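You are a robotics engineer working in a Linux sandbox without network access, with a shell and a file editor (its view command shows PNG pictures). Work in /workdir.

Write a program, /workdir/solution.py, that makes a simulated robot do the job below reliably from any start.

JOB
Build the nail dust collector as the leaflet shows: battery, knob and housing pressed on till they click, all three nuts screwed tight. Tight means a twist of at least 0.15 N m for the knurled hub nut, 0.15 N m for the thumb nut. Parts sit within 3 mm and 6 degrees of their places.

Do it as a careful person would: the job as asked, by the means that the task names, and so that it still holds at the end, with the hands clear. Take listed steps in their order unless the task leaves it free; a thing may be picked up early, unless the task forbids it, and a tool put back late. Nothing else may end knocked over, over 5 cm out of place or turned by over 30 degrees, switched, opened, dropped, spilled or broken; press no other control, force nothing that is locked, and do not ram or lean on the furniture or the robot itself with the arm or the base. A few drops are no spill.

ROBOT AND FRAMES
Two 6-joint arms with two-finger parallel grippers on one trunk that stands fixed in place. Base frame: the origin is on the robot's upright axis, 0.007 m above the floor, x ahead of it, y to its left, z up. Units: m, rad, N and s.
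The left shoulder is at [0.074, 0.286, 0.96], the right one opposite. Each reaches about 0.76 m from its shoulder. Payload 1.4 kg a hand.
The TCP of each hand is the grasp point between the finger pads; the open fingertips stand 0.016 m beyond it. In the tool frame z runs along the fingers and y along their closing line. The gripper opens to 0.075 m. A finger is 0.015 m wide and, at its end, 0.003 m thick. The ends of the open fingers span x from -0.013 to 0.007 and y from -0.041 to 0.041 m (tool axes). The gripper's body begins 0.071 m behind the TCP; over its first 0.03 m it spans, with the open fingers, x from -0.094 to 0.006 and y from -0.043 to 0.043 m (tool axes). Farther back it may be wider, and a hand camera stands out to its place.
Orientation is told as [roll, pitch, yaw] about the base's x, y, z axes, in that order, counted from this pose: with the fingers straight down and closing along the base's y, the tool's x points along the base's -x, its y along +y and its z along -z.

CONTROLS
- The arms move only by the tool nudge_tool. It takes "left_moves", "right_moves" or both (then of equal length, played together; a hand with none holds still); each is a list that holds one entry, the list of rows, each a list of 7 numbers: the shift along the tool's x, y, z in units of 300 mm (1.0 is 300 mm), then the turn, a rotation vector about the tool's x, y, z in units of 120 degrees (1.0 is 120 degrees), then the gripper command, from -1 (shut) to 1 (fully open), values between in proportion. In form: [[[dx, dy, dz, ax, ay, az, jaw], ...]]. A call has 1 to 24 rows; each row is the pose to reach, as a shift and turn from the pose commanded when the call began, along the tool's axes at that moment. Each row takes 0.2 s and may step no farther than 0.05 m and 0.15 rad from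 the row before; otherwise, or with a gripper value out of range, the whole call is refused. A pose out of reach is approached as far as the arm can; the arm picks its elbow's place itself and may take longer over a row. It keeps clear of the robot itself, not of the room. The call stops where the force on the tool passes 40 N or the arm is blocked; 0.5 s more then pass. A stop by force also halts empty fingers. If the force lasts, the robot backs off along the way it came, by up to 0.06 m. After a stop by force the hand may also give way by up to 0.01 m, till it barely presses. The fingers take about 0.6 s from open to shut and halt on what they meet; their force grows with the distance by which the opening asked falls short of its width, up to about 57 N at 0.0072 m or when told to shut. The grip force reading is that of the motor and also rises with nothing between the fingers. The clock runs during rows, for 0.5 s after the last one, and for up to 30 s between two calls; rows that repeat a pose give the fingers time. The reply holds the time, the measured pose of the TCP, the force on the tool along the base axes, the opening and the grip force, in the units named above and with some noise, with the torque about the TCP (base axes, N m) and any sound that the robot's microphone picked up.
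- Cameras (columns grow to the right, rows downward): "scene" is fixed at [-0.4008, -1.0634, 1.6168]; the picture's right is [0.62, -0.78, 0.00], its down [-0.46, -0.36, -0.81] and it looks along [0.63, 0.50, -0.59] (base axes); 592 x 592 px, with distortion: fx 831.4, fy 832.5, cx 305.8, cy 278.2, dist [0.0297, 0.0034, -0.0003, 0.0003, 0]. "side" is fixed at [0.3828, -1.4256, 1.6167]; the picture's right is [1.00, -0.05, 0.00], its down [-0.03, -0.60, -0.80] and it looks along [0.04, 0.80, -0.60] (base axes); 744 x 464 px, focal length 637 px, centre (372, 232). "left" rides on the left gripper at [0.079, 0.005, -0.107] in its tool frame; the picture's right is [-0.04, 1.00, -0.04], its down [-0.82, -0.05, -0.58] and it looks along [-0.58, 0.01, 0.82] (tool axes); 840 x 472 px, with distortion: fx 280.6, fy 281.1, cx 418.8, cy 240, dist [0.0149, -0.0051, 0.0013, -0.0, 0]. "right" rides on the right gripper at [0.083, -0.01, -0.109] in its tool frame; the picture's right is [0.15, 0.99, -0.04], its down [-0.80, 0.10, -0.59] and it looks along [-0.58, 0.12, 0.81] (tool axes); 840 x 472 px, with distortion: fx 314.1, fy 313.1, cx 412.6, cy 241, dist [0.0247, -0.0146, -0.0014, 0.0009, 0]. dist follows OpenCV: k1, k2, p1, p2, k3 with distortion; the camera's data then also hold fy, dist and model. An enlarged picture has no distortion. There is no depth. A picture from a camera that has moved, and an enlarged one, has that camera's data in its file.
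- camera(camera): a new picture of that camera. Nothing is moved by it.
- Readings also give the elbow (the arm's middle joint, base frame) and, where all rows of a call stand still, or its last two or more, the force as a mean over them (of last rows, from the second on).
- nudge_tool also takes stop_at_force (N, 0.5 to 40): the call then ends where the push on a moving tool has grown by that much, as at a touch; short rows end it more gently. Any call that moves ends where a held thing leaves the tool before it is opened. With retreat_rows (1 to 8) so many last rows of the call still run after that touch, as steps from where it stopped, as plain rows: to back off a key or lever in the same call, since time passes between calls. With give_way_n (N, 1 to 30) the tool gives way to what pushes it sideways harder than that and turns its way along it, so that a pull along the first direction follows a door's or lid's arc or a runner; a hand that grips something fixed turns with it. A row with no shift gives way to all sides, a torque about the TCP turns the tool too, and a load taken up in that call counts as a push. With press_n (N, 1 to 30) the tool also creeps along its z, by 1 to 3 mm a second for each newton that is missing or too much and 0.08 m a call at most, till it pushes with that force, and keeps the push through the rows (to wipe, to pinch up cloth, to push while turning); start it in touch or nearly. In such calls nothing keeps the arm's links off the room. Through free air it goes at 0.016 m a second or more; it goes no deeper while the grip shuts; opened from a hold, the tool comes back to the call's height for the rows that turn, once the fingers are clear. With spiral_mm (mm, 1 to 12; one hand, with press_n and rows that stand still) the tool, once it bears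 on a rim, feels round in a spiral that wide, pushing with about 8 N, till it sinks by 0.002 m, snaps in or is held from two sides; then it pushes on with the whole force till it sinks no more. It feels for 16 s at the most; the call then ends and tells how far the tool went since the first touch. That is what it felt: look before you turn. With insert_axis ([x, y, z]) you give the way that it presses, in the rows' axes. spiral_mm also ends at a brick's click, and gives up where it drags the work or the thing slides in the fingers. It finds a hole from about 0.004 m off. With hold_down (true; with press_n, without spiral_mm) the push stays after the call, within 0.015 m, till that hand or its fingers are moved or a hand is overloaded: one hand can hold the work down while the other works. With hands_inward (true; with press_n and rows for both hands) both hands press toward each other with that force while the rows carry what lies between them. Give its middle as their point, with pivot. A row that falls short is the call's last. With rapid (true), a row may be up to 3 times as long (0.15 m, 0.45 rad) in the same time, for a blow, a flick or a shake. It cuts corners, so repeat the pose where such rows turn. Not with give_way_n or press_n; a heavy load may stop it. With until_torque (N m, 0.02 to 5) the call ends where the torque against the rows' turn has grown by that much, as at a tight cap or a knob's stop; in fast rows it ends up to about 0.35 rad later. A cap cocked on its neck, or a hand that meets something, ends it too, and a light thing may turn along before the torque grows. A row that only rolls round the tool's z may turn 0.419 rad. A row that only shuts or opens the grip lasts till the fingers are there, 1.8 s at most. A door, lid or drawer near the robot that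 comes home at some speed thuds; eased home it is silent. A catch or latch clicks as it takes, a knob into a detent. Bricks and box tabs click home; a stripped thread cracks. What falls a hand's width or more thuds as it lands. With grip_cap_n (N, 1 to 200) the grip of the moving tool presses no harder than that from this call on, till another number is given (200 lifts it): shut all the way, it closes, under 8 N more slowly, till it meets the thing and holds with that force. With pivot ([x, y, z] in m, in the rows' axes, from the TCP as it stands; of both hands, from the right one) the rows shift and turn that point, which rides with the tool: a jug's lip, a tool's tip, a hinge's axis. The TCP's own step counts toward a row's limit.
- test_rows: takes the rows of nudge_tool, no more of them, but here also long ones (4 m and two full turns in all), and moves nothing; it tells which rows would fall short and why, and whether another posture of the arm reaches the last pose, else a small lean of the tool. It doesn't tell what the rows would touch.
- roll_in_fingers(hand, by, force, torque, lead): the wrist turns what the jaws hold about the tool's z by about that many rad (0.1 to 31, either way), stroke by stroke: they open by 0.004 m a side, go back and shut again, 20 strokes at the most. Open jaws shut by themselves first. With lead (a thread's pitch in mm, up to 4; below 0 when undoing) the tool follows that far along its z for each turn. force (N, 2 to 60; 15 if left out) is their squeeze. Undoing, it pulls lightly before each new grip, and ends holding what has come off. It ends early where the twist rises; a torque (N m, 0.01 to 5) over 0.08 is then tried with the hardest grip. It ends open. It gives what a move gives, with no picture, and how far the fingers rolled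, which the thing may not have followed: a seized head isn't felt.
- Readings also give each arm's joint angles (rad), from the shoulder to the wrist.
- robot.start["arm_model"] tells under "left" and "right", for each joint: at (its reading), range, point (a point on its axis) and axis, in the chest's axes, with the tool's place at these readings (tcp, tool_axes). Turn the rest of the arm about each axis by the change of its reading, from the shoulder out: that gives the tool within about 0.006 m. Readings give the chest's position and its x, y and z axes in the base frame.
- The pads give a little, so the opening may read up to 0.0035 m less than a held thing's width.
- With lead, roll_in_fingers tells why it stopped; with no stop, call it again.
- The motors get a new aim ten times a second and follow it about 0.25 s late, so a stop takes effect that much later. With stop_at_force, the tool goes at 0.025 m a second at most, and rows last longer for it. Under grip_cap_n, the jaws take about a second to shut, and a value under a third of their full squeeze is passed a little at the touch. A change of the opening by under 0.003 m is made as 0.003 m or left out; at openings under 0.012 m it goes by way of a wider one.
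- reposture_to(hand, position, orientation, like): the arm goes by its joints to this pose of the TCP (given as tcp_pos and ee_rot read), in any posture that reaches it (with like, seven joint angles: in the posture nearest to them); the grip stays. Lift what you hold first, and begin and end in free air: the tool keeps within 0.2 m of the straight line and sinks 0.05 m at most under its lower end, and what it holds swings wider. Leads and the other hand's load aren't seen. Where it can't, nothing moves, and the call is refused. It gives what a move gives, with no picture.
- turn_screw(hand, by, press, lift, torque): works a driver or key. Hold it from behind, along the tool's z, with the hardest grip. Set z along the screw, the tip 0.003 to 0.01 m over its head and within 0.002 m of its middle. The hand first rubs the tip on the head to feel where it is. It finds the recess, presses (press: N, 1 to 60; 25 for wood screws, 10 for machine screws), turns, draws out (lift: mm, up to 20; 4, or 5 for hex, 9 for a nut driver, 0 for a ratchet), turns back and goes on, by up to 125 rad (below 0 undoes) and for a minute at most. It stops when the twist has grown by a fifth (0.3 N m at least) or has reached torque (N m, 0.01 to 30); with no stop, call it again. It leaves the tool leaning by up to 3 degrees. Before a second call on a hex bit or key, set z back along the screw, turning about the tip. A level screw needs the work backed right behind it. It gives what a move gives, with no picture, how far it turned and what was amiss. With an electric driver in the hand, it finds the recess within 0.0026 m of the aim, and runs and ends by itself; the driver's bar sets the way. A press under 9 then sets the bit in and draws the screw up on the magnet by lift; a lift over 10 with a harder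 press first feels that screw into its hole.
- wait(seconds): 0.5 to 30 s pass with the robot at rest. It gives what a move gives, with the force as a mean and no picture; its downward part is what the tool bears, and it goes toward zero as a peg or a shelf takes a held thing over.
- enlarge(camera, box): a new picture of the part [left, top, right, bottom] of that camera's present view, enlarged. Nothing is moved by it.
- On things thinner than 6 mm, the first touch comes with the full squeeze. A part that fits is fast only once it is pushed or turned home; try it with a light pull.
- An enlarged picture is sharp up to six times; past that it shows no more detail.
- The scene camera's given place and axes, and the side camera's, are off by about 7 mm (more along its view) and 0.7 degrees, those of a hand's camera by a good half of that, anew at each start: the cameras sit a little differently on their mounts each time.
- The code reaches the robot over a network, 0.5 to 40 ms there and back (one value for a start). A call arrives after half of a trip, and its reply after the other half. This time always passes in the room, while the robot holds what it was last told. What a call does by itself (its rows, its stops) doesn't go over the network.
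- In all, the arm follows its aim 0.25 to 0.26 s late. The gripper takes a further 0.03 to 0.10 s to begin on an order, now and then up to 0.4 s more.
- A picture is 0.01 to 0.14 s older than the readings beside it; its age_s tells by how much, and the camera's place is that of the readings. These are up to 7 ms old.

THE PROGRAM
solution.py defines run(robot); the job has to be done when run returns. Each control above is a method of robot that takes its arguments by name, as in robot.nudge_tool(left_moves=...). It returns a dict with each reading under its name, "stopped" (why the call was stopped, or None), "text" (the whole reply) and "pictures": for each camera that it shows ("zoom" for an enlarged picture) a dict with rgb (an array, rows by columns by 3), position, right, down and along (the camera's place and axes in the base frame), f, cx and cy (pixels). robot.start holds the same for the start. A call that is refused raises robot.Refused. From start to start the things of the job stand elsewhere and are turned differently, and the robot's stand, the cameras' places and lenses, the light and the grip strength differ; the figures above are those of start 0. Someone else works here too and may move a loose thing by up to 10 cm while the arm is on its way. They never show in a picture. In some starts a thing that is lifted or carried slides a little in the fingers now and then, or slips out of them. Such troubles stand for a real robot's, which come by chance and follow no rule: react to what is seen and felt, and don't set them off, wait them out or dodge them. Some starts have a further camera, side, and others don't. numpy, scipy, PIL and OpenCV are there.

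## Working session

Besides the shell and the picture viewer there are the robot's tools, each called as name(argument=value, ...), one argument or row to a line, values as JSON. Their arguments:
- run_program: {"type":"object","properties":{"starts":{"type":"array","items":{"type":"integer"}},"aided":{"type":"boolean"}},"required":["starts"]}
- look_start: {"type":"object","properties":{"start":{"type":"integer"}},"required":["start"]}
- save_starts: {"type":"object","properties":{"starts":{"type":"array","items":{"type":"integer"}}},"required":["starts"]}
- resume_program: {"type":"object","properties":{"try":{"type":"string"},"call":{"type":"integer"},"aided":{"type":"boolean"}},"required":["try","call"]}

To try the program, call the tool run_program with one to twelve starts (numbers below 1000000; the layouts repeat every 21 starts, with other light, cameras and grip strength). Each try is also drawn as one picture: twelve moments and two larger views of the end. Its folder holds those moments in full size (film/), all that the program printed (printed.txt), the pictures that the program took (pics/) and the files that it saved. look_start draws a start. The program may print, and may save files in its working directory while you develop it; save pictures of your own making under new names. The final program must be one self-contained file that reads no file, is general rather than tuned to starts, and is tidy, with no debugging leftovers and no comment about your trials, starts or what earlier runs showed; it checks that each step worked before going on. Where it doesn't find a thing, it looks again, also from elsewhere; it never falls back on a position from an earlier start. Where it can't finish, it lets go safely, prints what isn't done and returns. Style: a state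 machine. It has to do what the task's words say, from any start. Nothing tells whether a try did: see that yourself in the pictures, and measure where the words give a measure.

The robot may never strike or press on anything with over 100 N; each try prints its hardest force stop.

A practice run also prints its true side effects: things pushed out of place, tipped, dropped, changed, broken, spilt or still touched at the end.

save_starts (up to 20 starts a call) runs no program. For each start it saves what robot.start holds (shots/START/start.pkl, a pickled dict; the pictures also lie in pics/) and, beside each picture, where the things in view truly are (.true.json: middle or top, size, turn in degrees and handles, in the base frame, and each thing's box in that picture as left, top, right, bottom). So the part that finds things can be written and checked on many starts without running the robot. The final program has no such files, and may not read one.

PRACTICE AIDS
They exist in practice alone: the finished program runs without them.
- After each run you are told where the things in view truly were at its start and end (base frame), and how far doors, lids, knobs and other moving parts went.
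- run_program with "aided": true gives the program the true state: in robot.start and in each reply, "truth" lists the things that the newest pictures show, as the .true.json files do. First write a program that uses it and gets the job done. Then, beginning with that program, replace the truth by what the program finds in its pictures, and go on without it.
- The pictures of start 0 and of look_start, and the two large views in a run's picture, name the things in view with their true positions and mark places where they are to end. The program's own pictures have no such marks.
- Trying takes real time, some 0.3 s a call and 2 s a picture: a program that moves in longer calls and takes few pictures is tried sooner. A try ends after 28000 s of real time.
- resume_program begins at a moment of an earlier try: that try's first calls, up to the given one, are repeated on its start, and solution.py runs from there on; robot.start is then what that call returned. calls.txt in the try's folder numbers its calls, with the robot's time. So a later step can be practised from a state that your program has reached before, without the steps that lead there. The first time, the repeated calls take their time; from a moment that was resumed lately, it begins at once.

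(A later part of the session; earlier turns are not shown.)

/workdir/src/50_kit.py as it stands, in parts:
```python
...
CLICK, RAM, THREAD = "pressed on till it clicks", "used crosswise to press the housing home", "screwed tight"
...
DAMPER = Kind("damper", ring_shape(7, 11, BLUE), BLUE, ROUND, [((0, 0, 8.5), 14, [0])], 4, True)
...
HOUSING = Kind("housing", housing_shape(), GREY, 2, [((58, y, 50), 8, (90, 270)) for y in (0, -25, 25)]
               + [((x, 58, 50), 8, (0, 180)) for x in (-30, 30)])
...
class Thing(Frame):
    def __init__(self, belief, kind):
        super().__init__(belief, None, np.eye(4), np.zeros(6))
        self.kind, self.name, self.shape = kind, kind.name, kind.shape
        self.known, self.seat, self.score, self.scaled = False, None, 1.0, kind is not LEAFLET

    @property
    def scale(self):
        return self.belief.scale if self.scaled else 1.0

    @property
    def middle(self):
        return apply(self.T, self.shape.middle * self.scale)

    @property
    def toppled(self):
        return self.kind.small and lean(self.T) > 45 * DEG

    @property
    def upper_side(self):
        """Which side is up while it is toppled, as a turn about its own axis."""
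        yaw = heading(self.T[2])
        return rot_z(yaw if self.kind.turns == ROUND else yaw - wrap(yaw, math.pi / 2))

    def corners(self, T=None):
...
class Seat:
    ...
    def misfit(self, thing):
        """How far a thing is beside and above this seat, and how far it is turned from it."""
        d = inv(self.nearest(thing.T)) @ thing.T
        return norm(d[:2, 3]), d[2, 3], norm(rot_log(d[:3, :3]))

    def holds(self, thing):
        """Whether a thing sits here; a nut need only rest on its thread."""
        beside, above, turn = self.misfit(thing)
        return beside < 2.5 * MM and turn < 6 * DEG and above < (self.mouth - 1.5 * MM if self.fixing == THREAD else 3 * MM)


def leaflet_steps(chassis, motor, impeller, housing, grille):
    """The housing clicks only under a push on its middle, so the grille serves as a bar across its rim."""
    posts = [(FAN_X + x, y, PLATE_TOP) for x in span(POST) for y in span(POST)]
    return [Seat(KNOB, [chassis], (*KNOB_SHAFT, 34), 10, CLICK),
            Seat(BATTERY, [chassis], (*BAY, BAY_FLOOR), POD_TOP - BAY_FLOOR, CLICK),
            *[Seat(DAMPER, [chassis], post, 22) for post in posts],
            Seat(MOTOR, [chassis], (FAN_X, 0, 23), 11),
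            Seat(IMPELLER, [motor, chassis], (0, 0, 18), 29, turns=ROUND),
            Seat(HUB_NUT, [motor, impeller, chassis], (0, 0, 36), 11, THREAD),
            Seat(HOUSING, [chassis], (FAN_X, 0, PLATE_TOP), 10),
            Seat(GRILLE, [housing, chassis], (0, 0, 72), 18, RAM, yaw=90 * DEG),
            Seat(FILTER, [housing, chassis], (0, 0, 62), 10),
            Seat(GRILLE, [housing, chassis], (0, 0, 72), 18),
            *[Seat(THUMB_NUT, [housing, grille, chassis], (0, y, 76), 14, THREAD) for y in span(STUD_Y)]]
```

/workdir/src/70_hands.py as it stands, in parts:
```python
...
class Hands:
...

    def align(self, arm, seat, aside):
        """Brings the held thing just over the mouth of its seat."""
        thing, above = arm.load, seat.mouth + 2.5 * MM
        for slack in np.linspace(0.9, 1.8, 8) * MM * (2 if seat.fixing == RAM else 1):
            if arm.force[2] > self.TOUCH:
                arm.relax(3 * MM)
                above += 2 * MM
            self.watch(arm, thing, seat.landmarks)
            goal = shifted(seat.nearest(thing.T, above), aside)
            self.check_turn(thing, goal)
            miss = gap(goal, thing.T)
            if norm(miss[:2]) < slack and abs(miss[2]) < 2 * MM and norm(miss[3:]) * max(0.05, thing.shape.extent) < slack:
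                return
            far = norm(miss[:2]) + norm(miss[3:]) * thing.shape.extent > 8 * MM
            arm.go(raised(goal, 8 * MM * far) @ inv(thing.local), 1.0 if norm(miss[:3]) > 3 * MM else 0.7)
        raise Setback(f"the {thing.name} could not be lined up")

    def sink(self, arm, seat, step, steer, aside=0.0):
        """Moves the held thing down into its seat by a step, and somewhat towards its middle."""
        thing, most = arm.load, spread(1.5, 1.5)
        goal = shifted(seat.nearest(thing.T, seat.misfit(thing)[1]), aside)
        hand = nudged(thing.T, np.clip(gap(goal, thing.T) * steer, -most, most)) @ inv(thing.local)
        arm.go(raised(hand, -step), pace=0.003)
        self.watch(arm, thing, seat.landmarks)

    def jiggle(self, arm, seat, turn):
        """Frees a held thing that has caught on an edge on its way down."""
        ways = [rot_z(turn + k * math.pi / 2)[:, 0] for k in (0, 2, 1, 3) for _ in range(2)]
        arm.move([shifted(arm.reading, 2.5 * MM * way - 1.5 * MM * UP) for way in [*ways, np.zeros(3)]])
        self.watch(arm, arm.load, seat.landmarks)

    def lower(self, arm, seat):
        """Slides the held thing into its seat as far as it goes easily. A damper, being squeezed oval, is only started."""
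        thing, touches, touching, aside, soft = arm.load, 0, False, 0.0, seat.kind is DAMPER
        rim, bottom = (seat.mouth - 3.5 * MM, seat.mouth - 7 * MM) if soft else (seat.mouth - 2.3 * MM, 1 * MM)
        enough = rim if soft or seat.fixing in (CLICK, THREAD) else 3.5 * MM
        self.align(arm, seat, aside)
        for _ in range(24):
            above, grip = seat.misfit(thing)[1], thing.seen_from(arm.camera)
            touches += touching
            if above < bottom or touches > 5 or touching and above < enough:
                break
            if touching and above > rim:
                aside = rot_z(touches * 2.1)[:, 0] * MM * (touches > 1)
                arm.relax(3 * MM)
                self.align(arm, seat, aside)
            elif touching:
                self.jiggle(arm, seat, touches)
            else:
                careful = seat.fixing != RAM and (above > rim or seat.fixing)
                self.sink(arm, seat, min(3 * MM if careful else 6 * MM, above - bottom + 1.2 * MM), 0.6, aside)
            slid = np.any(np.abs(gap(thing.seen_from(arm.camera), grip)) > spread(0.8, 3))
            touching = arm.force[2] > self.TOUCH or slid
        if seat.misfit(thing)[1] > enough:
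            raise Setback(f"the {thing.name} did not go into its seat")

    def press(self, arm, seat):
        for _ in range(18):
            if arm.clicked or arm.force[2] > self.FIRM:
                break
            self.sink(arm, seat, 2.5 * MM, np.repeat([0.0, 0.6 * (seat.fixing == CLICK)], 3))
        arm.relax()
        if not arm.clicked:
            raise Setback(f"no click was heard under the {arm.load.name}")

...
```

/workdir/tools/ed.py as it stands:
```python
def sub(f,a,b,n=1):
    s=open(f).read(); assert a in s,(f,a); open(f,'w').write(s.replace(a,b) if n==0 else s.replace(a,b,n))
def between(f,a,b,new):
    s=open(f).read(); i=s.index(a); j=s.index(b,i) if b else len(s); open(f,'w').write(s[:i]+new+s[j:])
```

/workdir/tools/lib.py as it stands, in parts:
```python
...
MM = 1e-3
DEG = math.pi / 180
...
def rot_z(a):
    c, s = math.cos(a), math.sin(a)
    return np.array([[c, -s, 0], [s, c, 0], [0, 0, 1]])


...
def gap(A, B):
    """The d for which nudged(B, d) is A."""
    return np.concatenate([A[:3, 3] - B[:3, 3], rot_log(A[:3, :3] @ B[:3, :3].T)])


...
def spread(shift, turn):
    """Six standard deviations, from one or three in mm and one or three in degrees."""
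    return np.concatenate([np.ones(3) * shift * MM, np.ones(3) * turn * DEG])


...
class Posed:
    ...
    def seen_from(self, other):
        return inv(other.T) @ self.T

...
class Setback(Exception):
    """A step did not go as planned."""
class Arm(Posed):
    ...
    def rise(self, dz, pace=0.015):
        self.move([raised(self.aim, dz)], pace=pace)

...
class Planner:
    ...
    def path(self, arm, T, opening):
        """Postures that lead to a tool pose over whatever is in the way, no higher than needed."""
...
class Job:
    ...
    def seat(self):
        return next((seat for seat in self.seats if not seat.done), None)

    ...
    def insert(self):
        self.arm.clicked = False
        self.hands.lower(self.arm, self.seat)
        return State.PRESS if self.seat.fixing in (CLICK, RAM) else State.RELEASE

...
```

```bash
cd /workdir && ./lg 019_1013 52 150 ' fit|STATE (carry|rel|set)|SETB|sight . housing'
```

```text
55 p43  sight l housing ok 0.75 sh 0.64 su 0 [-0.2 0.2 -0.6 -5.3 -1.8 -2.1] err [-0.1 2.9 -0.7] tilt 1/1 
55 p43  STATE carry housing housing left cost 1.0 seat r 0.48 tilt 20 w 7 
57 p44  fit [-2. 3.4 29.2 7.2 3.9 11.9] lag [1.7 -0.8 -0.2] F [-0.1 0.2 -0.9] 
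59 p45  fit [-0.6 1.3 11.4 -0.5 -0.2 -0.6] lag [1.8 -2.3 0.6] F [-2.1 1.4 -1.7] 
61 p46  fit [0.7 0.2 11.8 -1.9 -3.3 -0.3] lag [1.2 -1.9 0.8] F [-2.7 1.9 -0.5] 
63 p47  fit [-0. 0.9 10. -8. -0.1 -0.3] lag [1.7 -2.8 0.3] F [0.6 -0.4 -1.1] 
65 p48  fit [0.4 0.5 7.3 -9.1 -1.6 -0.2] lag [2.6 -1.8 0.4] F [-0.7 0.4 -0.8] 
67 p49  fit [0.3 1.3 3.7 3.2 1. -0.5] lag [2.5 -2.3 0.4] F [0.9 -1.5 -1.5] 
69 p50  fit [0.2 0.4 2.4 4.7 0.8 -1.] lag [2.4 -2.1 -1.9] F [-3.3 2.6 1.3] 
71 p51  sight l housing ok 0.76 sh 0.63 su 1 [-0. 0.5 -0.8 -8.3 1.2 2.7] err [1.1 3.8 -3.2] tilt 0/0 
71 p51  fit [0.1 0.7 2.3 -0.3 -7.7 -1.2] lag [2.9 -3. -3.3] F [0.6 -0.2 6.] 
73 p52  sight l housing NO 0.76 sh 0.63 su 1 [0. 0. 0. 0. 0. 0.] err [-0. 3.7 -3.7] tilt 1/0 
73 p52  fit [-0.3 0.6 1.8 3.4 2.4 -2.9] lag [3.2 -3.2 -5.3] F [-4.8 2.8 6.7] 
73 p52  STATE release housing 
78 p53  sight l housing ok 0.78 sh 0.77 su 0 [-0.6 -0.3 0.1 -6.6 -4.4 2.5] err [0.8 3.1 -2.6] tilt 0/0 
78 p53  fit [-0.1 0.7 3.1 -3. -2.5 -1.4] lag [-0.2 -0.3 0.6] F [-0.2 -0.8 -0.9] 
78 p53  SETBACK check the housing does not sit in its place 
85 p54  sight r housing ok 0.86 sh 0.68 su 1 [1. 0.5 -0.7 -8.6 4.6 0.4] err [0.1 3. -2.5] tilt 1/0 
87 p55  sight r housing ok 0.86 sh 0.66 su 1 [-1. -1.2 -0.6 -3.5 0.5 3.9] err [0.4 1.6 -2.1] tilt 1/0 
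89 p56  sight r housing ok 0.84 sh 0.67 su 0 [-0.4 -0.3 0.1 0. -0.7 0.8] err [0.6 1.4 -2.1] tilt 1/0 
93 p57  sight r housing ok 0.78 sh 0.71 su 0 [0.3 -0.1 -0. 1.9 1.5 -0.4] err [0.7 2.5 -1.3] tilt 1/1 
93 p57  STATE carry housing housing right cost 0.1 seat r 0.51 tilt 6 w 7 
95 p58  fit [0.1 -3.1 27.8 -7.1 -2.8 -0.4] lag [1.6 2.1 1.1] F [-4.7 -1.5 -1.7] 
97 p59  fit [0.5 0.2 12.8 -5. -7.2 4.6] lag [1.4 1.7 0.5] F [1.8 -0.1 -0.8] 
99 p60  fit [-0.5 -0.3 9.7 -7.1 -0.1 2.3] lag [2. 2.4 0.2] F [-1.6 -0.1 -1.2] 
101 p61  fit [-0.7 0.5 6.1 -0.2 3.2 1.7] lag [1.6 2.8 0.8] F [-2.1 -0.4 -1.5] 
103 p62  fit [-0.4 0.2 1.9 -1.7 4.8 1.8] lag [1.9 2.6 -0.9] F [-0.7 0.3 2.8] 
105 p63  sight r housing ok 0.84 sh 0.68 su 1 [-0.1 0.4 -0.7 -7. -1.2 1.6] err [-0.7 1.6 -3.3] tilt 1/0 
105 p63  fit [-0.4 0.5 2.4 6.8 -0.1 0.4] lag [2.5 2.5 -2.5] F [1.5 0.5 4.6] 
107 p64  fit [-0.3 0.5 2. 4.2 0.4 1.] lag [3.1 1.5 -4.4] F [-0.4 0.1 6.4] 
107 p64  STATE release housing 
112 p65  sight r housing ok 0.87 sh 0.66 su 1 [-0.8 1.3 -2.7 1.2 -0.5 1.] err [-1.5 2.2 -2.6] tilt 1/0 
112 p65  fit [-1.2 0.7 3.2 2.6 4.3 -0.6] lag [0.6 0.4 1.6] F [-0.1 -0.6 -0.9] 
112 p65  SETBACK check the housing does not sit in its place 
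118 p66  sight r housing ok 0.86 sh 0.70 su 0 [-0.5 0.5 0.1 -2.4 0.5 1.4] err [-1.1 2.4 -2.6] tilt 1/0 
120 p67  sight r housing ok 0.84 sh 0.66 su 0 [0.4 1.1 0.1 -0.9 -1.7 -1.1] err [-1.4 3.3 -2.7] tilt 1/0 
122 p68  sight r housing ok 0.84 sh 0.68 su 1 [-0.6 -0.3 -0.6 -0.2 -1.1 0.2] err [-1.4 3. -2.3] tilt 1/0 
126 p69  sight r housing ok 0.81 sh 0.72 su 0 [-0.4 -0. -0.3 -2.5 -0.7 4.] err [-0.8 2.2 -2.4] tilt 1/0 
126 p69  STATE carry housing housing right cost 0.1 seat r 0.51 tilt 6 w 7 
128 p70  fit [0.4 -0.5 30.9 0.9 -0.4 -0.5] lag [0.9 0.8 -0.6] F [-0.3 -1. -1.4] 
130 p71  fit [-0. -0.4 12.3 0.9 -0.8 -0.2] lag [1.2 0.9 -0.7] F [0. -0.1 -0.9] 
132 p72  fit [-0.5 -0.5 8.4 0. 1.1 0.5] lag [1.4 1.3 0.] F [0.4 0.3 -0.8] 
134 p73  fit [-0.6 -0.2 6.5 -1.1 2. 1.5] lag [1.9 0.9 -1.1] F [0.3 0. -0.2] 
136 p74  fit [-0.2 -0.1 2.1 -0.3 3.1 -0.1] lag [2. 1. -2.7] F [-2.8 -0.9 1.9] 
138 p75  fit [0. -0. 1.6 -0.4 3. -0.4] lag [2.2 0.8 -4.2] F [-1.4 -1.2 3.9] 
140 p76  sight r housing ok 0.83 sh 0.69 su 3 [0.1 0.8 -1.3 -12.9 -1.1 -0.8] err [-1.1 1.8 -3.6] tilt 1/1 
140 p76  fit [-0.3 0.3 2.2 12.3 -0.1 2.1] lag [2.3 1.1 -5.2] F [0.4 -0.4 7.3] 
140 p76  STATE release housing 
145 p77  sight r housing ok 0.86 sh 0.65 su 0 [1.6 -0.7 0. 6.6 0.9 -3.5] err [-1.9 2.3 -3.] tilt 1/0 
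145 p77  fit [-1.2 0.6 3. 2. 3.9 4.8] lag [-1.2 -0.6 0.6] F [-0.9 0.8 -0.1] 
```

```bash
cd /workdir && ./lg 019_1013 146 300 ' fit|STATE (carry|rel|set|screw|press)|SETB|CALL' | cut -c1-110; ./lg 019_1013 360 392 ' fit|STATE|SETB|CALL|exam|mv r (1.|[4-9]).*M'
```

```text
155 p81  STATE carry grille grille right cost 1.8 seat r 0.52 tilt 20 w 56 
157 p82  fit [-1.5 1.5 37.2 -3.2 2.2 3.6] lag [1.4 -0.6 0.3] F [1.5 1.4 0.5] 
159 p83  fit [0.2 -0.2 19.6 -0.7 -2.6 -0.6] lag [0.9 0. 0.3] F [1.2 1.4 -0.4] 
161 p84  fit [0.5 0.2 16.3 -0.5 -3.5 0.1] lag [0.7 -0.8 -2.4] F [0. -0.4 0.8] 
163 p85  fit [-0.9 -0.7 8.3 -0.9 -2.8 -0.6] lag [2. 0.2 -0.1] F [0.4 1.5 0.1] 
165 p86  fit [0.9 0.4 3.9 0.6 -5.7 -0.5] lag [0.6 -0.1 -1.3] F [-0.1 -0.5 0.9] 
167 p87  fit [0.4 0.3 0.5 1. -3.1 -0.4] lag [0.6 -0.8 -2.] F [2.1 2.1 5.5] 
167 p87  STATE press grille 
169 p88  fit [0.4 0. 0.4 0.8 -4.6 1.4] lag [0.9 -0.3 -4.3] F [3.4 1.7 7.7] 
171 p89  fit [0.6 0. -0.1 1.1 -5.7 2.4] lag [1. -0.6 -5.8] F [2.3 1.3 11.1] 
173 p90  fit [0.7 -0. -0.1 1.5 -6. 3.2] lag [0.7 0.6 -7.8] F [0.7 1.4 12.4] 
175 p91  fit [0.6 -0. -0.1 1.8 -6.5 3.1] lag [0.8 0.7 -9.9] F [-0.5 1. 13.5] 
176 p91  CALL nudge_tool | None {'heard': 'snap'} 
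177 p92  fit [1.1 -0.1 -0.7 -0.2 -1.5 1.2] lag [0.4 0.5 -10.9] F [-1.1 2.9 16.] 
178 p92  STATE carry filter grille right cost 2.1 [555. -461.2] r 0.52 tilt 21 w 57 
179 p92  STATE set_down filter 
199 p98  STATE carry filter filter right cost 0.7 seat r 0.50 tilt 14 w 29 
202 p99  fit [0.9 -0.8 27.9 -2.4 2.5 -4.5] lag [0.1 0.2 1.2] F [4.1 1. 0.1] 
204 p100  fit [0.3 -0.7 12.7 -2.7 -4.1 -0.5] lag [0.3 -0.3 0.4] F [2.8 -0.4 -0.4] 
206 p101  fit [-0.8 0.2 9.7 3.1 0.1 0.1] lag [0.6 0.6 0.5] F [1.6 1.3 0.4] 
208 p102  fit [-0.7 0.4 9.4 2.7 0.7 0.3] lag [0.8 0.8 -2.] F [-2.2 -0.3 -0.5] 
210 p103  fit [-0.7 0.6 9.3 2.4 -1.9 0.5] lag [1.6 0. -4.2] F [2. 1.5 6.1] 
212 p104  fit [-1.1 0.2 10.8 1.5 0.2 -1.7] lag [0.5 -0.2 0.9] F [0.8 0.3 0.1] 
214 p105  fit [0.3 0.8 13.4 4.3 -1.6 -2.] lag [-0.3 -0.3 -0.7] F [-1.7 -0.7 -1.] 
216 p106  fit [0.4 0.9 11.8 4.2 -2.2 -1.2] lag [-0.2 -0.7 -1.9] F [-0.1 0.1 0.8] 
218 p107  fit [-0.4 0.7 9. 1.3 -0.6 -0.1] lag [0.6 -1.5 -2.] F [-2.1 -1.3 1.] 
220 p108  fit [-0.4 0.7 9. 2.7 -1.3 -0.1] lag [0.4 -0.8 -4.5] F [0.1 0.8 5.2] 
222 p109  fit [-0.5 0.7 9.2 3.1 -3. -0.6] lag [1.2 -1.4 -7.] F [4.1 1.3 11.9] 
224 p110  fit [-0.8 0.3 11.7 3.5 -1.2 -0.6] lag [-0. -0.1 -0.6] F [-2.6 -0.7 -0.5] 
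226 p111  fit [0.4 0.9 12.2 4.5 -3. -0.8] lag [-0.9 -1.1 -0.7] F [-2.4 -0.8 0.1] 
228 p112  fit [-1.3 -0.6 10.5 0.9 3.6 -1.7] lag [-0.1 -1.1 0.6] F [2.4 1.1 -0.6] 
230 p113  fit [-1. -0.8 9.8 -4.9 6.9 -2.5] lag [0.3 -1.1 -1.1] F [2.7 2. 3.9] 
232 p114  fit [-0.9 -0.8 9.5 -4.7 6.4 -2.] lag [0.4 -1.1 -3.8] F [2.5 2. 7.3] 
234 p115  fit [0.2 -0.4 12.6 -4.5 4.4 -1.9] lag [-1. -0.9 -0.2] F [-3.1 -0.8 -1.] 
236 p116  fit [0.2 -0.4 12.6 -4.5 4.3 -1.9] lag [-0.5 -0.8 -0.7] F [-3.3 -0.5 -0.9] 
238 p117  fit [0.4 -0.8 9. 4. -0. -3.6] lag [-0.1 -0. -0.3] F [1.9 2.6 0.5] 
240 p118  fit [0.7 -0.4 7.6 2. 2.1 1.] lag [-0. -0.4 -1.7] F [-3.3 -1.1 0.2] 
242 p119  fit [0.6 -0.4 4.6 3.2 3.7 0.4] lag [0.5 -0.3 -1.5] F [-0.5 0.2 1.1] 
244 p120  fit [0.4 -0.7 -0.8 -0.1 3.7 -1.] lag [0.9 -0.1 -1.1] F [1.5 1. 1.9] 
244 p120  STATE release filter 
248 p121  fit [-0.2 -2.4 1.9 0.2 6.5 1.1] lag [0.3 -0.6 0.] F [-0.6 -0.3 -0.6] 
259 p125  STATE carry grille grille right cost 0.7 seat r 0.52 tilt 21 w 10 
261 p126  fit [-0.6 1.4 39.5 7.5 -1.1 6.6] lag [1.5 -2.3 -2.] F [-1.9 -1. -0.2] 
263 p127  fit [-0.3 -0.6 20.2 2.9 0.4 1.] lag [1.5 -1.3 -2.] F [0.6 -0.3 0.1] 
265 p128  fit [0.7 -0.3 17.1 4.7 -1.4 1.2] lag [1. -1.3 -1.9] F [-0.1 0.3 -0.6] 
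267 p129  fit [0.6 -1.3 12.8 -2.9 0.3 0.5] lag [1. -1.4 -0.9] F [1.7 0.3 -0.6] 
269 p130  fit [1. -1.1 7.5 -2.4 -0.1 -0.1] lag [0.6 -1. -1.3] F [-0.4 0.8 0.7] 
271 p131  fit [0.8 -1. 1. -2.9 -1.1 -0.5] lag [0.4 -1.3 -0.7] F [-2.2 -2.1 -0.1] 
271 p131  STATE release grille 
275 p132  fit [0.5 -0.9 0. -1.6 -3.5 -1.8] lag [-0.5 -1.1 0.6] F [-0.7 -0.7 0.] 
286 p136  STATE carry thumb nut thumb nut right cost 0.3 seat r 0.32 tilt 9 w 21 
289 p137  fit [1.6 -0.1 34.4 9.5 -13.2 -0.2] lag [-0.5 0.4 -0.9] F [-1.7 -1.3 0.3] 
291 p138  fit [1. -0.9 15.4 -3.7 4.1 0.1] lag [-0.4 -0.1 -0.7] F [0.6 -0.2 0.1] 
293 p139  fit [0.3 -0.5 14.5 -4.3 5. 0.1] lag [-0.6 0. 0.3] F [1.5 0.1 0.3] 
295 p140  fit [-0.9 -0.8 10.6 1.3 0.8 -0.] lag [0.6 0.6 0.6] F [2.5 0.8 0.4] 
297 p141  fit [-0.3 0.1 9.3 2.6 1.5 -0.] lag [0.5 0.4 -0.8] F [-2.4 -1.4 -0.4] 
299 p142  fit [-0.4 -0. 6.5 2.7 1.2 -0.] lag [0.4 0.4 -0.9] F [-0.9 -1.5 0.7] 
361 p152  mv r 1 F [-0.7 -1.2 0.5] M [0.21 -0.22 0.03] w 19.6 53.1 z 0.8535 
362 p152  mv r 18 F [-3.6 -1.7 -0.3] M [-0.08 0.21 0.03] w 19.6 53.1 z 0.8542 
363 p152  mv r 11 F [3.4 3.4 2.2] M [-0.11 0.2 0.03] w 19.6 53.2 z 0.8546 
365 p152  mv r 18 F [-4.5 -2.6 0.1] M [-0.02 -0.01 -0.02] w 35.5 0.0 z 0.8576 
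366 p152  mv r 13 F [-2.6 -1.9 -0.7] M [-0.01 -0.01 -0.04] w 35.5 0.0 z 0.8555 
367 p153  fit [0.6 0.1 1.8 4.4 0.1 -0.1] lag [-0.3 0.1 1.3] F [-2.6 -1.9 -0.7] 
369 p153  mv r 1 F [1.5 0.8 0.6] M [0.18 -0.15 0.02] w 19.4 52.5 z 0.855 
370 p153  mv r 18 F [3.4 1.9 5.7] M [-0.01 0.15 0.06] w 19.4 52.4 z 0.8556 
371 p153  mv r 11 F [-4.2 -2.3 1.8] M [0.03 -0.15 0.06] w 19.4 53.4 z 0.8549 
373 p153  mv r 18 F [3.4 2.1 0.9] M [0.02 0.0 -0.03] w 35.4 0.1 z 0.8567 
374 p153  mv r 13 F [1.5 -0.1 -0.2] M [0.0 -0.01 0.01] w 35.4 0.0 z 0.8551 
375 p154  fit [0.6 0.1 1.3 5. 0.3 -0.1] lag [-0.4 -1.3 0.] F [1.5 -0.1 -0.2] 
377 p154  mv r 1 F [-1.4 -1.6 0.0] M [0.13 -0.19 0.02] w 19.4 52.8 z 0.8537 
378 p154  mv r 18 F [-0.8 0.6 0.8] M [-0.07 -0.04 -0.12] w 19.4 53.3 z 0.8547 
378 p154  CALL nudge_tool | stopped in row 17 (right hand): the torque grew by the amount asked; the commanded pose is now the measured one {} 
380 p154  mv r 18 F [-1.3 -1.3 -0.2] M [-0.01 0.01 -0.02] w 35.4 0.1 z 0.8542 
381 p155  fit [0.6 0.1 0.9 5.5 0.1 -0.1] lag [-1. 0.1 0.6] F [-1.3 -1.3 -0.2] 
383 p155  mv r 1 F [-1.1 -0.8 0.3] M [0.15 -0.08 0.09] w 20.4 53.0 z 0.8523 
384 p155  mv r 18 F [1.7 1.8 2.1] M [0.04 0.04 -0.01] w 20.1 53.4 z 0.8524 
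384 p155  CALL nudge_tool | stopped in row 3 (right hand): the torque grew by the amount asked; the commanded pose is now the measured one {} 
387 p155  STATE choose thumb nut scale 0.957 cpu 43 real 744 
387 p155  STATE approach thumb nut thumb nut right cost 2.9 seat r 0.32 tilt 29 w 22 
388 p155  mv r 18 F [1.9 -0.7 -0.3] M [0.01 0.03 0.02] w 38.1 0.1 z 0.864 
389 p155  mv r 11 F [0.5 -1.0 -0.2] M [0.01 0.0 0.01] w 38.1 0.2 z 0.8441 
390 p156  exam right thumb nut NO 0.34 sh 0.92 [284.3 -533.7 759.4] 
390 p156  SETBACK approach the thumb nut is not where it was expected 
390 p156  STATE recover thumb nut 
```

```bash
cd /workdir && ./lg 019_1013 391 410 'STATE|exam|sight'; ./lg 019_1013 410 600 ' fit|CALL' | cut -c1-100 | tail -12;  ./lg 019_130 122 150 ' fit|STATE|CALL|sight r damper' ; python tools/show.py 019_start1013 3 620 156 121 155 
```

```text
394 p156  STATE search thumb nut 
399 p161  exam scene leaflet NO 0.89 sh 0.45 [738.7 -166.6 913.2] 
400 p162  exam left leaflet NO 0.26 sh 0.45 [674.8 125. 837.5] 
401 p163  exam side leaflet NO 0.63 sh 1.00 [793.4 -156.5 821.1] 
402 p164  exam right thumb nut ok 0.89 sh 1.00 [420.1 -548.6 749.5] err [-2.3 1.5 -3.4] tilt 1/0 
402 p164  STATE choose thumb nut scale 0.957 cpu 45 real 759 
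402 p164  STATE approach thumb nut thumb nut right cost 2.5 seat r 0.44 tilt 27 w 22 
404 p165  exam right thumb nut ok 0.87 sh 1.00 [420.7 -548.5 749.6] err [0.3 1.6 -2.2] tilt 1/0 
406 p166  sight r thumb nut ok 0.87 sh 1.00 su 2 [1.4 0.4 -0.1 -40.8 12.2 -90.1] err [0.3 2.2 -2.3] tilt 1/0 
406 p166  STATE grasp thumb nut 
408 p167  sight r thumb nut ok 0.83 sh 1.00 su 3 [0.8 -3. -0.3 6.6 0.3 5.6] err [-0.8 1.1 -2.4] tilt 1/0 
410 p168  sight r thumb nut ok 0.84 sh 1.00 su 0 [0. -0.8 -0.1 2.2 -0.7 3.] err [-0.9 0.9 -2.3] tilt 1/0 
524 p201  fit [-0.5 -1.4 2.8 -10.7 -2. 0.1] lag [-1. 0.8 -3.3] F [-3. -1.5 -0.5] 
530 p202  fit [-0.5 -1.4 2.5 -10.8 -2.1 0.1] lag [0.5 0. -3.5] F [-2.5 -0.2 -0.9] 
536 p203  fit [-0.5 -1.4 2.2 -10.7 -2.4 0.1] lag [-0.1 0.7 -3.5] F [-1.3 -0.3 -0.4] 
542 p204  fit [-0.5 -1.4 2. -10.8 -1.9 0.1] lag [0.3 0. -3.6] F [1.7 0.5 -0.9] 
548 p205  fit [-0.5 -1.4 1.6 -10.9 -2.3 0.1] lag [0.5 -0.6 -3.4] F [-2.7 -1.7 1.] 
554 p206  fit [-0.6 -1.4 1.3 -10.6 -2.2 0.1] lag [1.1 0.5 -3.7] F [-4.1 -0.8 -0.5] 
556 p207  fit [-0.6 -1.4 1.3 -10.8 -2.1 0.1] lag [0.4 0.6 -3.6] F [-3.4 -1.2 0.1] 
562 p208  fit [-0.6 -1.4 1. -11. -2.2 0.1] lag [0.3 0.3 -3.3] F [-4.3 -0.9 -1.1] 
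565 p208  CALL nudge_tool | stopped in row 9 (right hand): the torque grew by the amount asked; the 
568 p209  fit [-0.6 -1.5 1. -11. -2.2 0.1] lag [-0.2 -0.9 -0.4] F [2.3 0.5 0.2] 
570 p210  fit [-0.6 -1.5 0.9 -11.1 -2.6 0.1] lag [0.9 -2.3 2.3] F [4.1 0.5 -0.1] 
573 p210  CALL nudge_tool | stopped in row 3 (right hand): the torque grew by the amount asked; the 
123 p77  sight r damper ok 0.75 sh 0.58 su 9 [-0.2 -0.1 -0.1 7.3 19.5 -1.] err [10. 7.2 0.] tilt 0/0 
123 p77  STATE carry damper damper right cost 0.6 seat r 0.45 tilt 8 w 11 
124 p77  STATE insert damper 
125 p78  sight r damper ok 0.73 sh 0.58 su 4 [0.1 0. -0.2 4.8 25.2 -0.8] err [16.2 10.1 -2.4] tilt 2/1 
125 p78  fit [-0.4 -2.2 40. -11.2 23.3 0.] lag [0.7 1.6 -0.] F [0.1 0.3 0.2] 
127 p79  sight r damper NO 0.74 sh 0.58 su 2 [0. 0. 0. 0. 0. 0.] err [16.2 11. -2.4] tilt 0/2 
127 p79  fit [1.6 0.7 24.1 -0.8 -0.7 0.] lag [-0.6 0.8 -0.6] F [0.1 0. 2.] 
129 p80  sight r damper ok 0.75 sh 0.58 su 3 [0.1 0. -0.2 1.1 -0.6 -0.1] err [15.4 10.2 -1.6] tilt 0/2 
129 p80  fit [-0.3 1. 22.9 -2.1 0.1 0.] lag [-0.2 -0. -0.1] F [0.6 0.4 0.4] 
131 p81  sight r damper ok 0.75 sh 0.58 su 2 [-0. 0. 0.1 1.7 1.4 -0.1] err [16.3 9.9 -2.6] tilt 0/2 
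131 p81  fit [-0.5 0.9 21. -3.8 1.1 0.] lag [-0.1 0.3 -1.3] F [-0.1 0.6 0.3] 
133 p82  sight r damper ok 0.76 sh 0.59 su 2 [-0.2 0. 0. 2. -6.1 -0.2] err [16.5 9.6 -2.9] tilt 0/2 
133 p82  fit [-0.4 0.9 18.7 -3.7 -6.7 0.] lag [0.3 0.8 -2.] F [-0.1 0.2 4.1] 
134 p82  CALL nudge_tool | stopped in row 4 (right hand): the held thing left the tool; the commanded pose is now the measured one {} 
134 p82  STATE recover damper 
138 p82  STATE search damper 
143 p87  STATE choose damper scale 0.927 cpu 25 real 207 
143 p87  STATE approach damper damper right cost 0.1 seat r 0.41 tilt 8 w 13 
145 p88  STATE check damper 
145 p88  STATE choose damper scale 0.926 cpu 25 real 209 
145 p88  STATE approach damper damper left cost 3.4 [310. 105.] r 0.27 tilt 7 w 13 
150 p90  STATE grasp damper 
```

View /tmp/m.png

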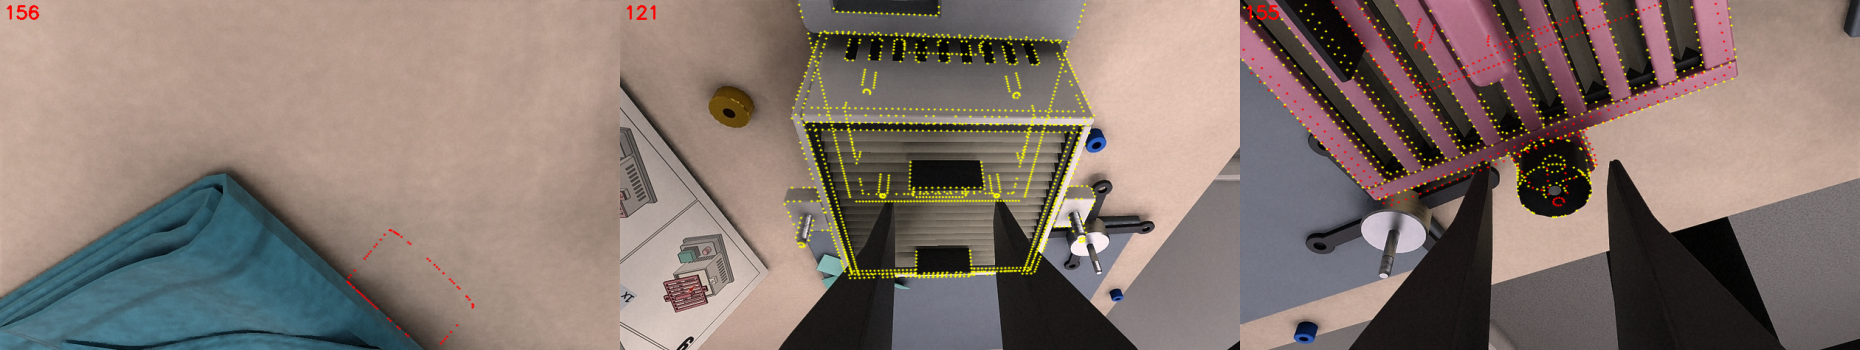

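```bash
cd /workdir && python - <<'E'
import sys; sys.path.insert(0,'tools')
from ed import *
between('src/70_hands.py','    def jiggle(','    def press(','''    def lower(self, arm, seat):
        """Slides the held thing into its seat as far as it goes easily. Where it catches, it is lifted and tried a little aside."""
        thing, touches, touching, aside, soft = arm.load, 0, False, 0.0, seat.kind is DAMPER
        rim, bottom = (seat.mouth - 3.5 * MM, seat.mouth - 7 * MM) if soft else (seat.mouth - 2.3 * MM, 1 * MM)
        enough = rim if soft or seat.fixing in (CLICK, THREAD) else seat.proud
        self.align(arm, seat, seat.mouth, aside)
        for _ in range(36):
            above, grip = seat.misfit(thing)[1], thing.seen_from(arm.camera)
            touches += touching
            if above < bottom or touches > 8 or touching and above < enough:
                break
            if touching:
                aside = rot_z(touches * 2.4)[:, 0] * min(touches - 1, 4) * (0.35 if above > rim else 0.2) * MM
                arm.rise(max(0.0, arm.reading[2, 3] - arm.aim[2, 3]) + 2 * MM)
                self.align(arm, seat, min(above, seat.mouth), aside)
            else:
                careful = seat.fixing != RAM and (above > rim or seat.fixing or soft)
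                self.sink(arm, seat, min(3 * MM if careful else 6 * MM, above - bottom + 1.2 * MM), 0.6, aside)
            slid = np.any(np.abs(gap(thing.seen_from(arm.camera), grip)) > spread(0.8, 3))
            touching = arm.force[2] > (0.6 if soft else 1) * self.TOUCH or slid
        if seat.misfit(thing)[1] > enough:
            raise Setback(f"the {thing.name} did not go into its seat")

''')
sub('src/70_hands.py','''    def align(self, arm, seat, aside):
        """Brings the held thing just over the mouth of its seat."""
        thing, above = arm.load, seat.mouth + 2.5 * MM''','''    def align(self, arm, seat, edge, aside):
        """Brings the held thing over its seat, just clear of an edge at this height."""
        thing, above = arm.load, edge + 2.5 * MM''')
between('src/50_kit.py','    def holds(self, thing):','def leaflet_steps','''    @property
    def proud(self):
        """How high a thing may seem to rest here: a nut on its thread, the housing on its clips."""
        return self.mouth - 1.5 * MM if self.fixing == THREAD else 6 * MM if self.kind is HOUSING else 4 * MM

    def holds(self, thing):
        beside, above, turn = self.misfit(thing)
        return beside < 4 * MM and turn < 8 * DEG and above + 0.5 * turn * thing.shape.extent < self.proud


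''')
E
cat src/57_scout.py; python - <<'E'
import cv2,numpy as np
ims=[cv2.imread(f'/tmp/dry/{n}.png') for n in ('start0','fail0','start10','fail10','start14','fail14')]
cv2.imwrite('/tmp/m.png',np.vstack([np.hstack(ims[i:i+2]) for i in (0,2,4)]))
E
```

```text
# ---------------------------------------------------------------- finding things

class Scout:
    """Searches whole pictures for the things whose places are not known, and maps the table."""
    CELL = 2 * MM
    GROUND = np.stack(np.meshgrid(np.arange(0.1, 0.9, CELL), np.arange(-0.9, 0.6, CELL), 0.0, indexing="ij"), -1)[:, :, 0]

    def __init__(self, world):
        self.world, self.mistaken = world, []

    def overhead(self, camera, view, height, unmasked=()):
        """A view laid onto a plane over the table: the cells' places and colours, and which show nothing known."""
        bare = np.ones(view.rgb.shape[:2], np.uint8)
        for shape, scale, T in self.world.occluders(camera, [*self.world.boards, *unmasked]):
            for *_, corners in shape.solids:
                corners = apply(T, corners * MM * scale)
                if corners[:, 2].min() > 0.02:
                    cv2.fillConvexPoly(bare, cv2.convexHull(np.rint(view.project(corners)).astype(np.int32)), 0)
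        places = self.GROUND + UP * (self.world.table.T[2, 3] + height)
        uv = view.project(apply(inv(camera.T), places)).astype(np.float32)
        return places, view.colours(uv, 0.7), cv2.remap(cv2.erode(bare, np.ones((5, 5))), uv, None, cv2.INTER_NEAREST) > 0

    def clues(self, camera, view, kind):
        """Places where the view shows a blot of a kind's colour and size, the likeliest first."""
        world, height = self.world, kind.shape.middle[2] + Board.THICKNESS / 2
        perches = [thing for thing in world.things if world.boards and thing.scaled and kind.colour not in thing.shape.materials]
        places, colours, bare = self.overhead(camera, view, height, perches)
        suits = likeness(colours, kind.colour)[0] * bare
        if not kind.small:
            light = np.log(colours.mean(-1) + 12)
            suits *= ramp(cv2.morphologyEx(light, cv2.MORPH_GRADIENT, np.ones((3, 3))), 0.05, 0.2)
        size = kind.shape.extent / self.CELL
        stride = max(1, int(size / 5))
        blots = cv2.blur(cv2.blur(suits, (int(0.7 * size) | 1,) * 2), (int(0.7 * size) | 1,) * 2)[::stride, ::stride]
        peaks = np.argwhere((blots == ndimage.maximum_filter(blots, 7)) & (blots > 0.03))
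        ring = np.array([rot_z(a)[:2, 0] for a in np.arange(12) * math.pi / 6]) * 1.6 * size / stride
        around = ndimage.map_coordinates(blots, (peaks[:, None] + ring).transpose(2, 0, 1), order=1, mode="nearest")
        strength = blots[tuple(peaks.T)] - np.sort(around, 1)[:, -3 if kind.small else -5]
        found = []
        for k in np.argsort(-strength):
            place = places[tuple(peaks[k] * stride)]
            if (strength[k] > (0.1 if kind.small else 0.02) and all(norm(place - p) > kind.shape.extent / 2 for p in found)
                    and min(norm((place - arm.base)[:2]) for arm in world.arms) < 0.8 + kind.shape.extent):
                found.append(place)
        eye, lift = camera.T[:3, 3], UP * kind.shape.middle[2]
        others = [thing for thing in world.things + world.boards if thing not in perches]
        return [world.cast(eye - lift, place[None] - lift, others)[0] + lift for place in found[:kind.count + 4]]

    def guesses(self, camera, view, thing, place, radius, best=1):
        """The poses near a place, in the camera's frame, that suit a view best."""
        back = inv(camera.T)
        depths = (1.0,) if sum(other.known for other in self.world.things) > 1 else (1.0, 0.93, 1.07)
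        poses = [pose(apply(back, place) * depth, back[:3, :3] @ R) @ pose(-thing.shape.middle * thing.scale)
                 for depth in depths for R in thing.kind.attitudes()]
        return search(view, thing.shape, thing.scale, poses, radius, self.others(camera, thing), best)

    def others(self, camera, thing):
        return self.world.occluders(camera, self.world.boards + [thing])

    def examine(self, camera, thing, place, radius=0.012, least_share=0.6):
        """Takes a close picture of a place, and enters the thing if it is there."""
        world, shape, others = self.world, thing.shape, self.others(camera, thing)
        view = world.snap(camera, place[None], 1.3 * shape.extent + radius)

        def fitted(T, reach):
            return Fit(view, shape, thing.scale, T, T, np.diag(spread(20, 6) ** 2), others, reach)

        def merit(fit):
            upright = abs((camera.T @ fit.T)[2, 2]) > math.cos(12 * DEG)
            return fit.score * min(1.0, fit.share / 0.8) + 0.05 * upright

        guesses = self.guesses(camera, view, thing, place, radius, 7 if thing.kind.small else 3) if view else []
        fits = [fitted(T, reach) for _, T, reach in guesses]
        if thing.kind.turns == 2 and not thing.kind.small:
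            fits += [fitted(turned(fit.T, 4)[1], 8.0) for fit in fits]
        self.fit = fit = max(fits, key=merit, default=None)
        least_share *= 1.0 if shape is thing.kind.shape else 0.3
        if fit is None or fit.score < (0.52 if thing.scaled else 0.8) or fit.share < least_share:
            return False
        thing.shape = thing.kind.shape
        thing.put(camera, camera.T @ fit.T, spread(50, 10))
        world.accept(camera, thing, fit)
        world.rest(thing)
        thing.known = True
        return True

    def leads(self, views, thing):
        """Cameras and places that are worth a close picture, the most promising first."""
        clues = [(rank, camera, place) for camera, view in views.items()
                 for rank, place in enumerate(self.clues(camera, view, thing.kind))]
        doubtful = []
        for _, camera, place in sorted(clues, key=lambda clue: clue[0] + 2 * norm(clue[2] - clue[1].T[:3, 3])):
            if self.vacant(place, thing):
                for score, T, _ in self.guesses(camera, views[camera], thing, place, 0.6 * thing.shape.extent):
                    lead = camera, apply(camera.T @ T, thing.shape.middle * thing.scale)
                    self.score = score
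                    if score > (0.62 if thing.kind.small else 0.45):
                        yield lead
                    elif score > 0.25:
                        doubtful.append((score, lead))
        for self.score, lead in sorted(doubtful, key=lambda item: -item[0])[:thing.kind.count + 2]:
            if self.vacant(lead[1], thing):
                yield lead

    def vacant(self, place, thing):
        taken = [other.middle for other in self.world.all(thing.kind) if other.known]
        taken += [middle for kind, middle in self.mistaken if kind is thing.kind]
        return all(norm((middle - place)[:2]) > 0.015 for middle in taken)

    def scan(self, cameras):
        world = self.world
        views = {camera: world.picture(camera) for camera in cameras}
        for kind in sorted(KIT, key=lambda kind: not all(thing.known for thing in world.all(kind))):
            missing = [thing for thing in world.all(kind) if not thing.known]
            for camera, place in self.leads(views, missing[0]) if missing else ():
                if self.examine(camera, missing[-1], place) and missing.pop() and not missing:
                    break
            if not kind.small and kind is not LEAFLET and not missing and not world.boards:
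                for camera, view in views.items():
                    world.sight(camera, view, world.all(kind)[0])
        return views

    def votes(self, views):
        """For each cell, how many views show board there, how many the table top and how many something else."""
        middles = np.array([thing.middle for thing in self.world.things if thing.known and thing.scaled])
        among = np.zeros(self.GROUND.shape[:2], np.uint8)
        cv2.fillConvexPoly(among, cv2.convexHull(((middles - self.GROUND[0, 0]) / self.CELL)[:, 1::-1].astype(np.int32)), 1)
        votes = np.zeros((3, *among.shape), np.float32)
        for camera, view in views.items():
            _, colours, bare = self.overhead(camera, view, Board.THICKNESS)
            r, g, b = np.moveaxis(np.log(colours + 12), -1, 0)
            shade = np.stack([r - b, g - (r + b) / 2, 0.3 * g], -1)
            samples = shade[bare & (among > 0)]
            if len(samples) > 5000:
                samples = samples[np.argsort(samples[:, 0])]
                cool, warm = np.median(samples[:len(samples) // 3], 0), np.median(samples[-len(samples) // 5:], 0)
                board, top = (np.linalg.norm(shade - c, axis=-1) < norm(warm - cool) / 2 for c in (cool, warm))
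                votes += np.array([board, top, ~board & ~top]) * bare * (1.0 if camera.parent else 0.5)
        return votes

    def map_table(self, views):
        """Enters the two boards."""
        world, (board, top, other) = self.world, self.votes(views)
        cells = self.GROUND[..., :2]
        evidence = board - top - 0.3 * other

        def square(p, points):
            local = np.abs((points - p[:2]) @ rot_z(p[2] * 7)[:2, :2])
            return ramp(p[3] / 2 - np.maximum(local[..., 0], local[..., 1]), -self.CELL, self.CELL)

        for _ in range(2):
            start = cells.reshape(-1, 2)[cv2.blur(evidence, (int(0.27 / self.CELL),) * 2).argmax()]
            near = np.linalg.norm(cells - start, axis=-1) < 0.26
            points, values, p = cells[near], evidence[near], np.array([*start, 0.0, 0.29])
            for _ in range(2):
                p = optimize.minimize(lambda p: -values @ square(p, points) + ((p[3] - 0.29) / MM) ** 2 / 5, p, method="Nelder-Mead",
                                      options=dict(initial_simplex=p + 0.015 * np.eye(5, 4), xatol=2e-4, fatol=3)).x
            world.boards.append(Board(world.belief, p[3]))
            landmark = min((thing for thing in world.things if thing.known and not thing.kind.small),
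                           key=lambda thing: norm(thing.middle[:2] - p[:2]))
            world.boards[-1].lay(world.table, landmark, pose((*p[:2], 0), rot_z(p[2] * 7)))
            evidence = evidence - 9 * square(p, cells)
```

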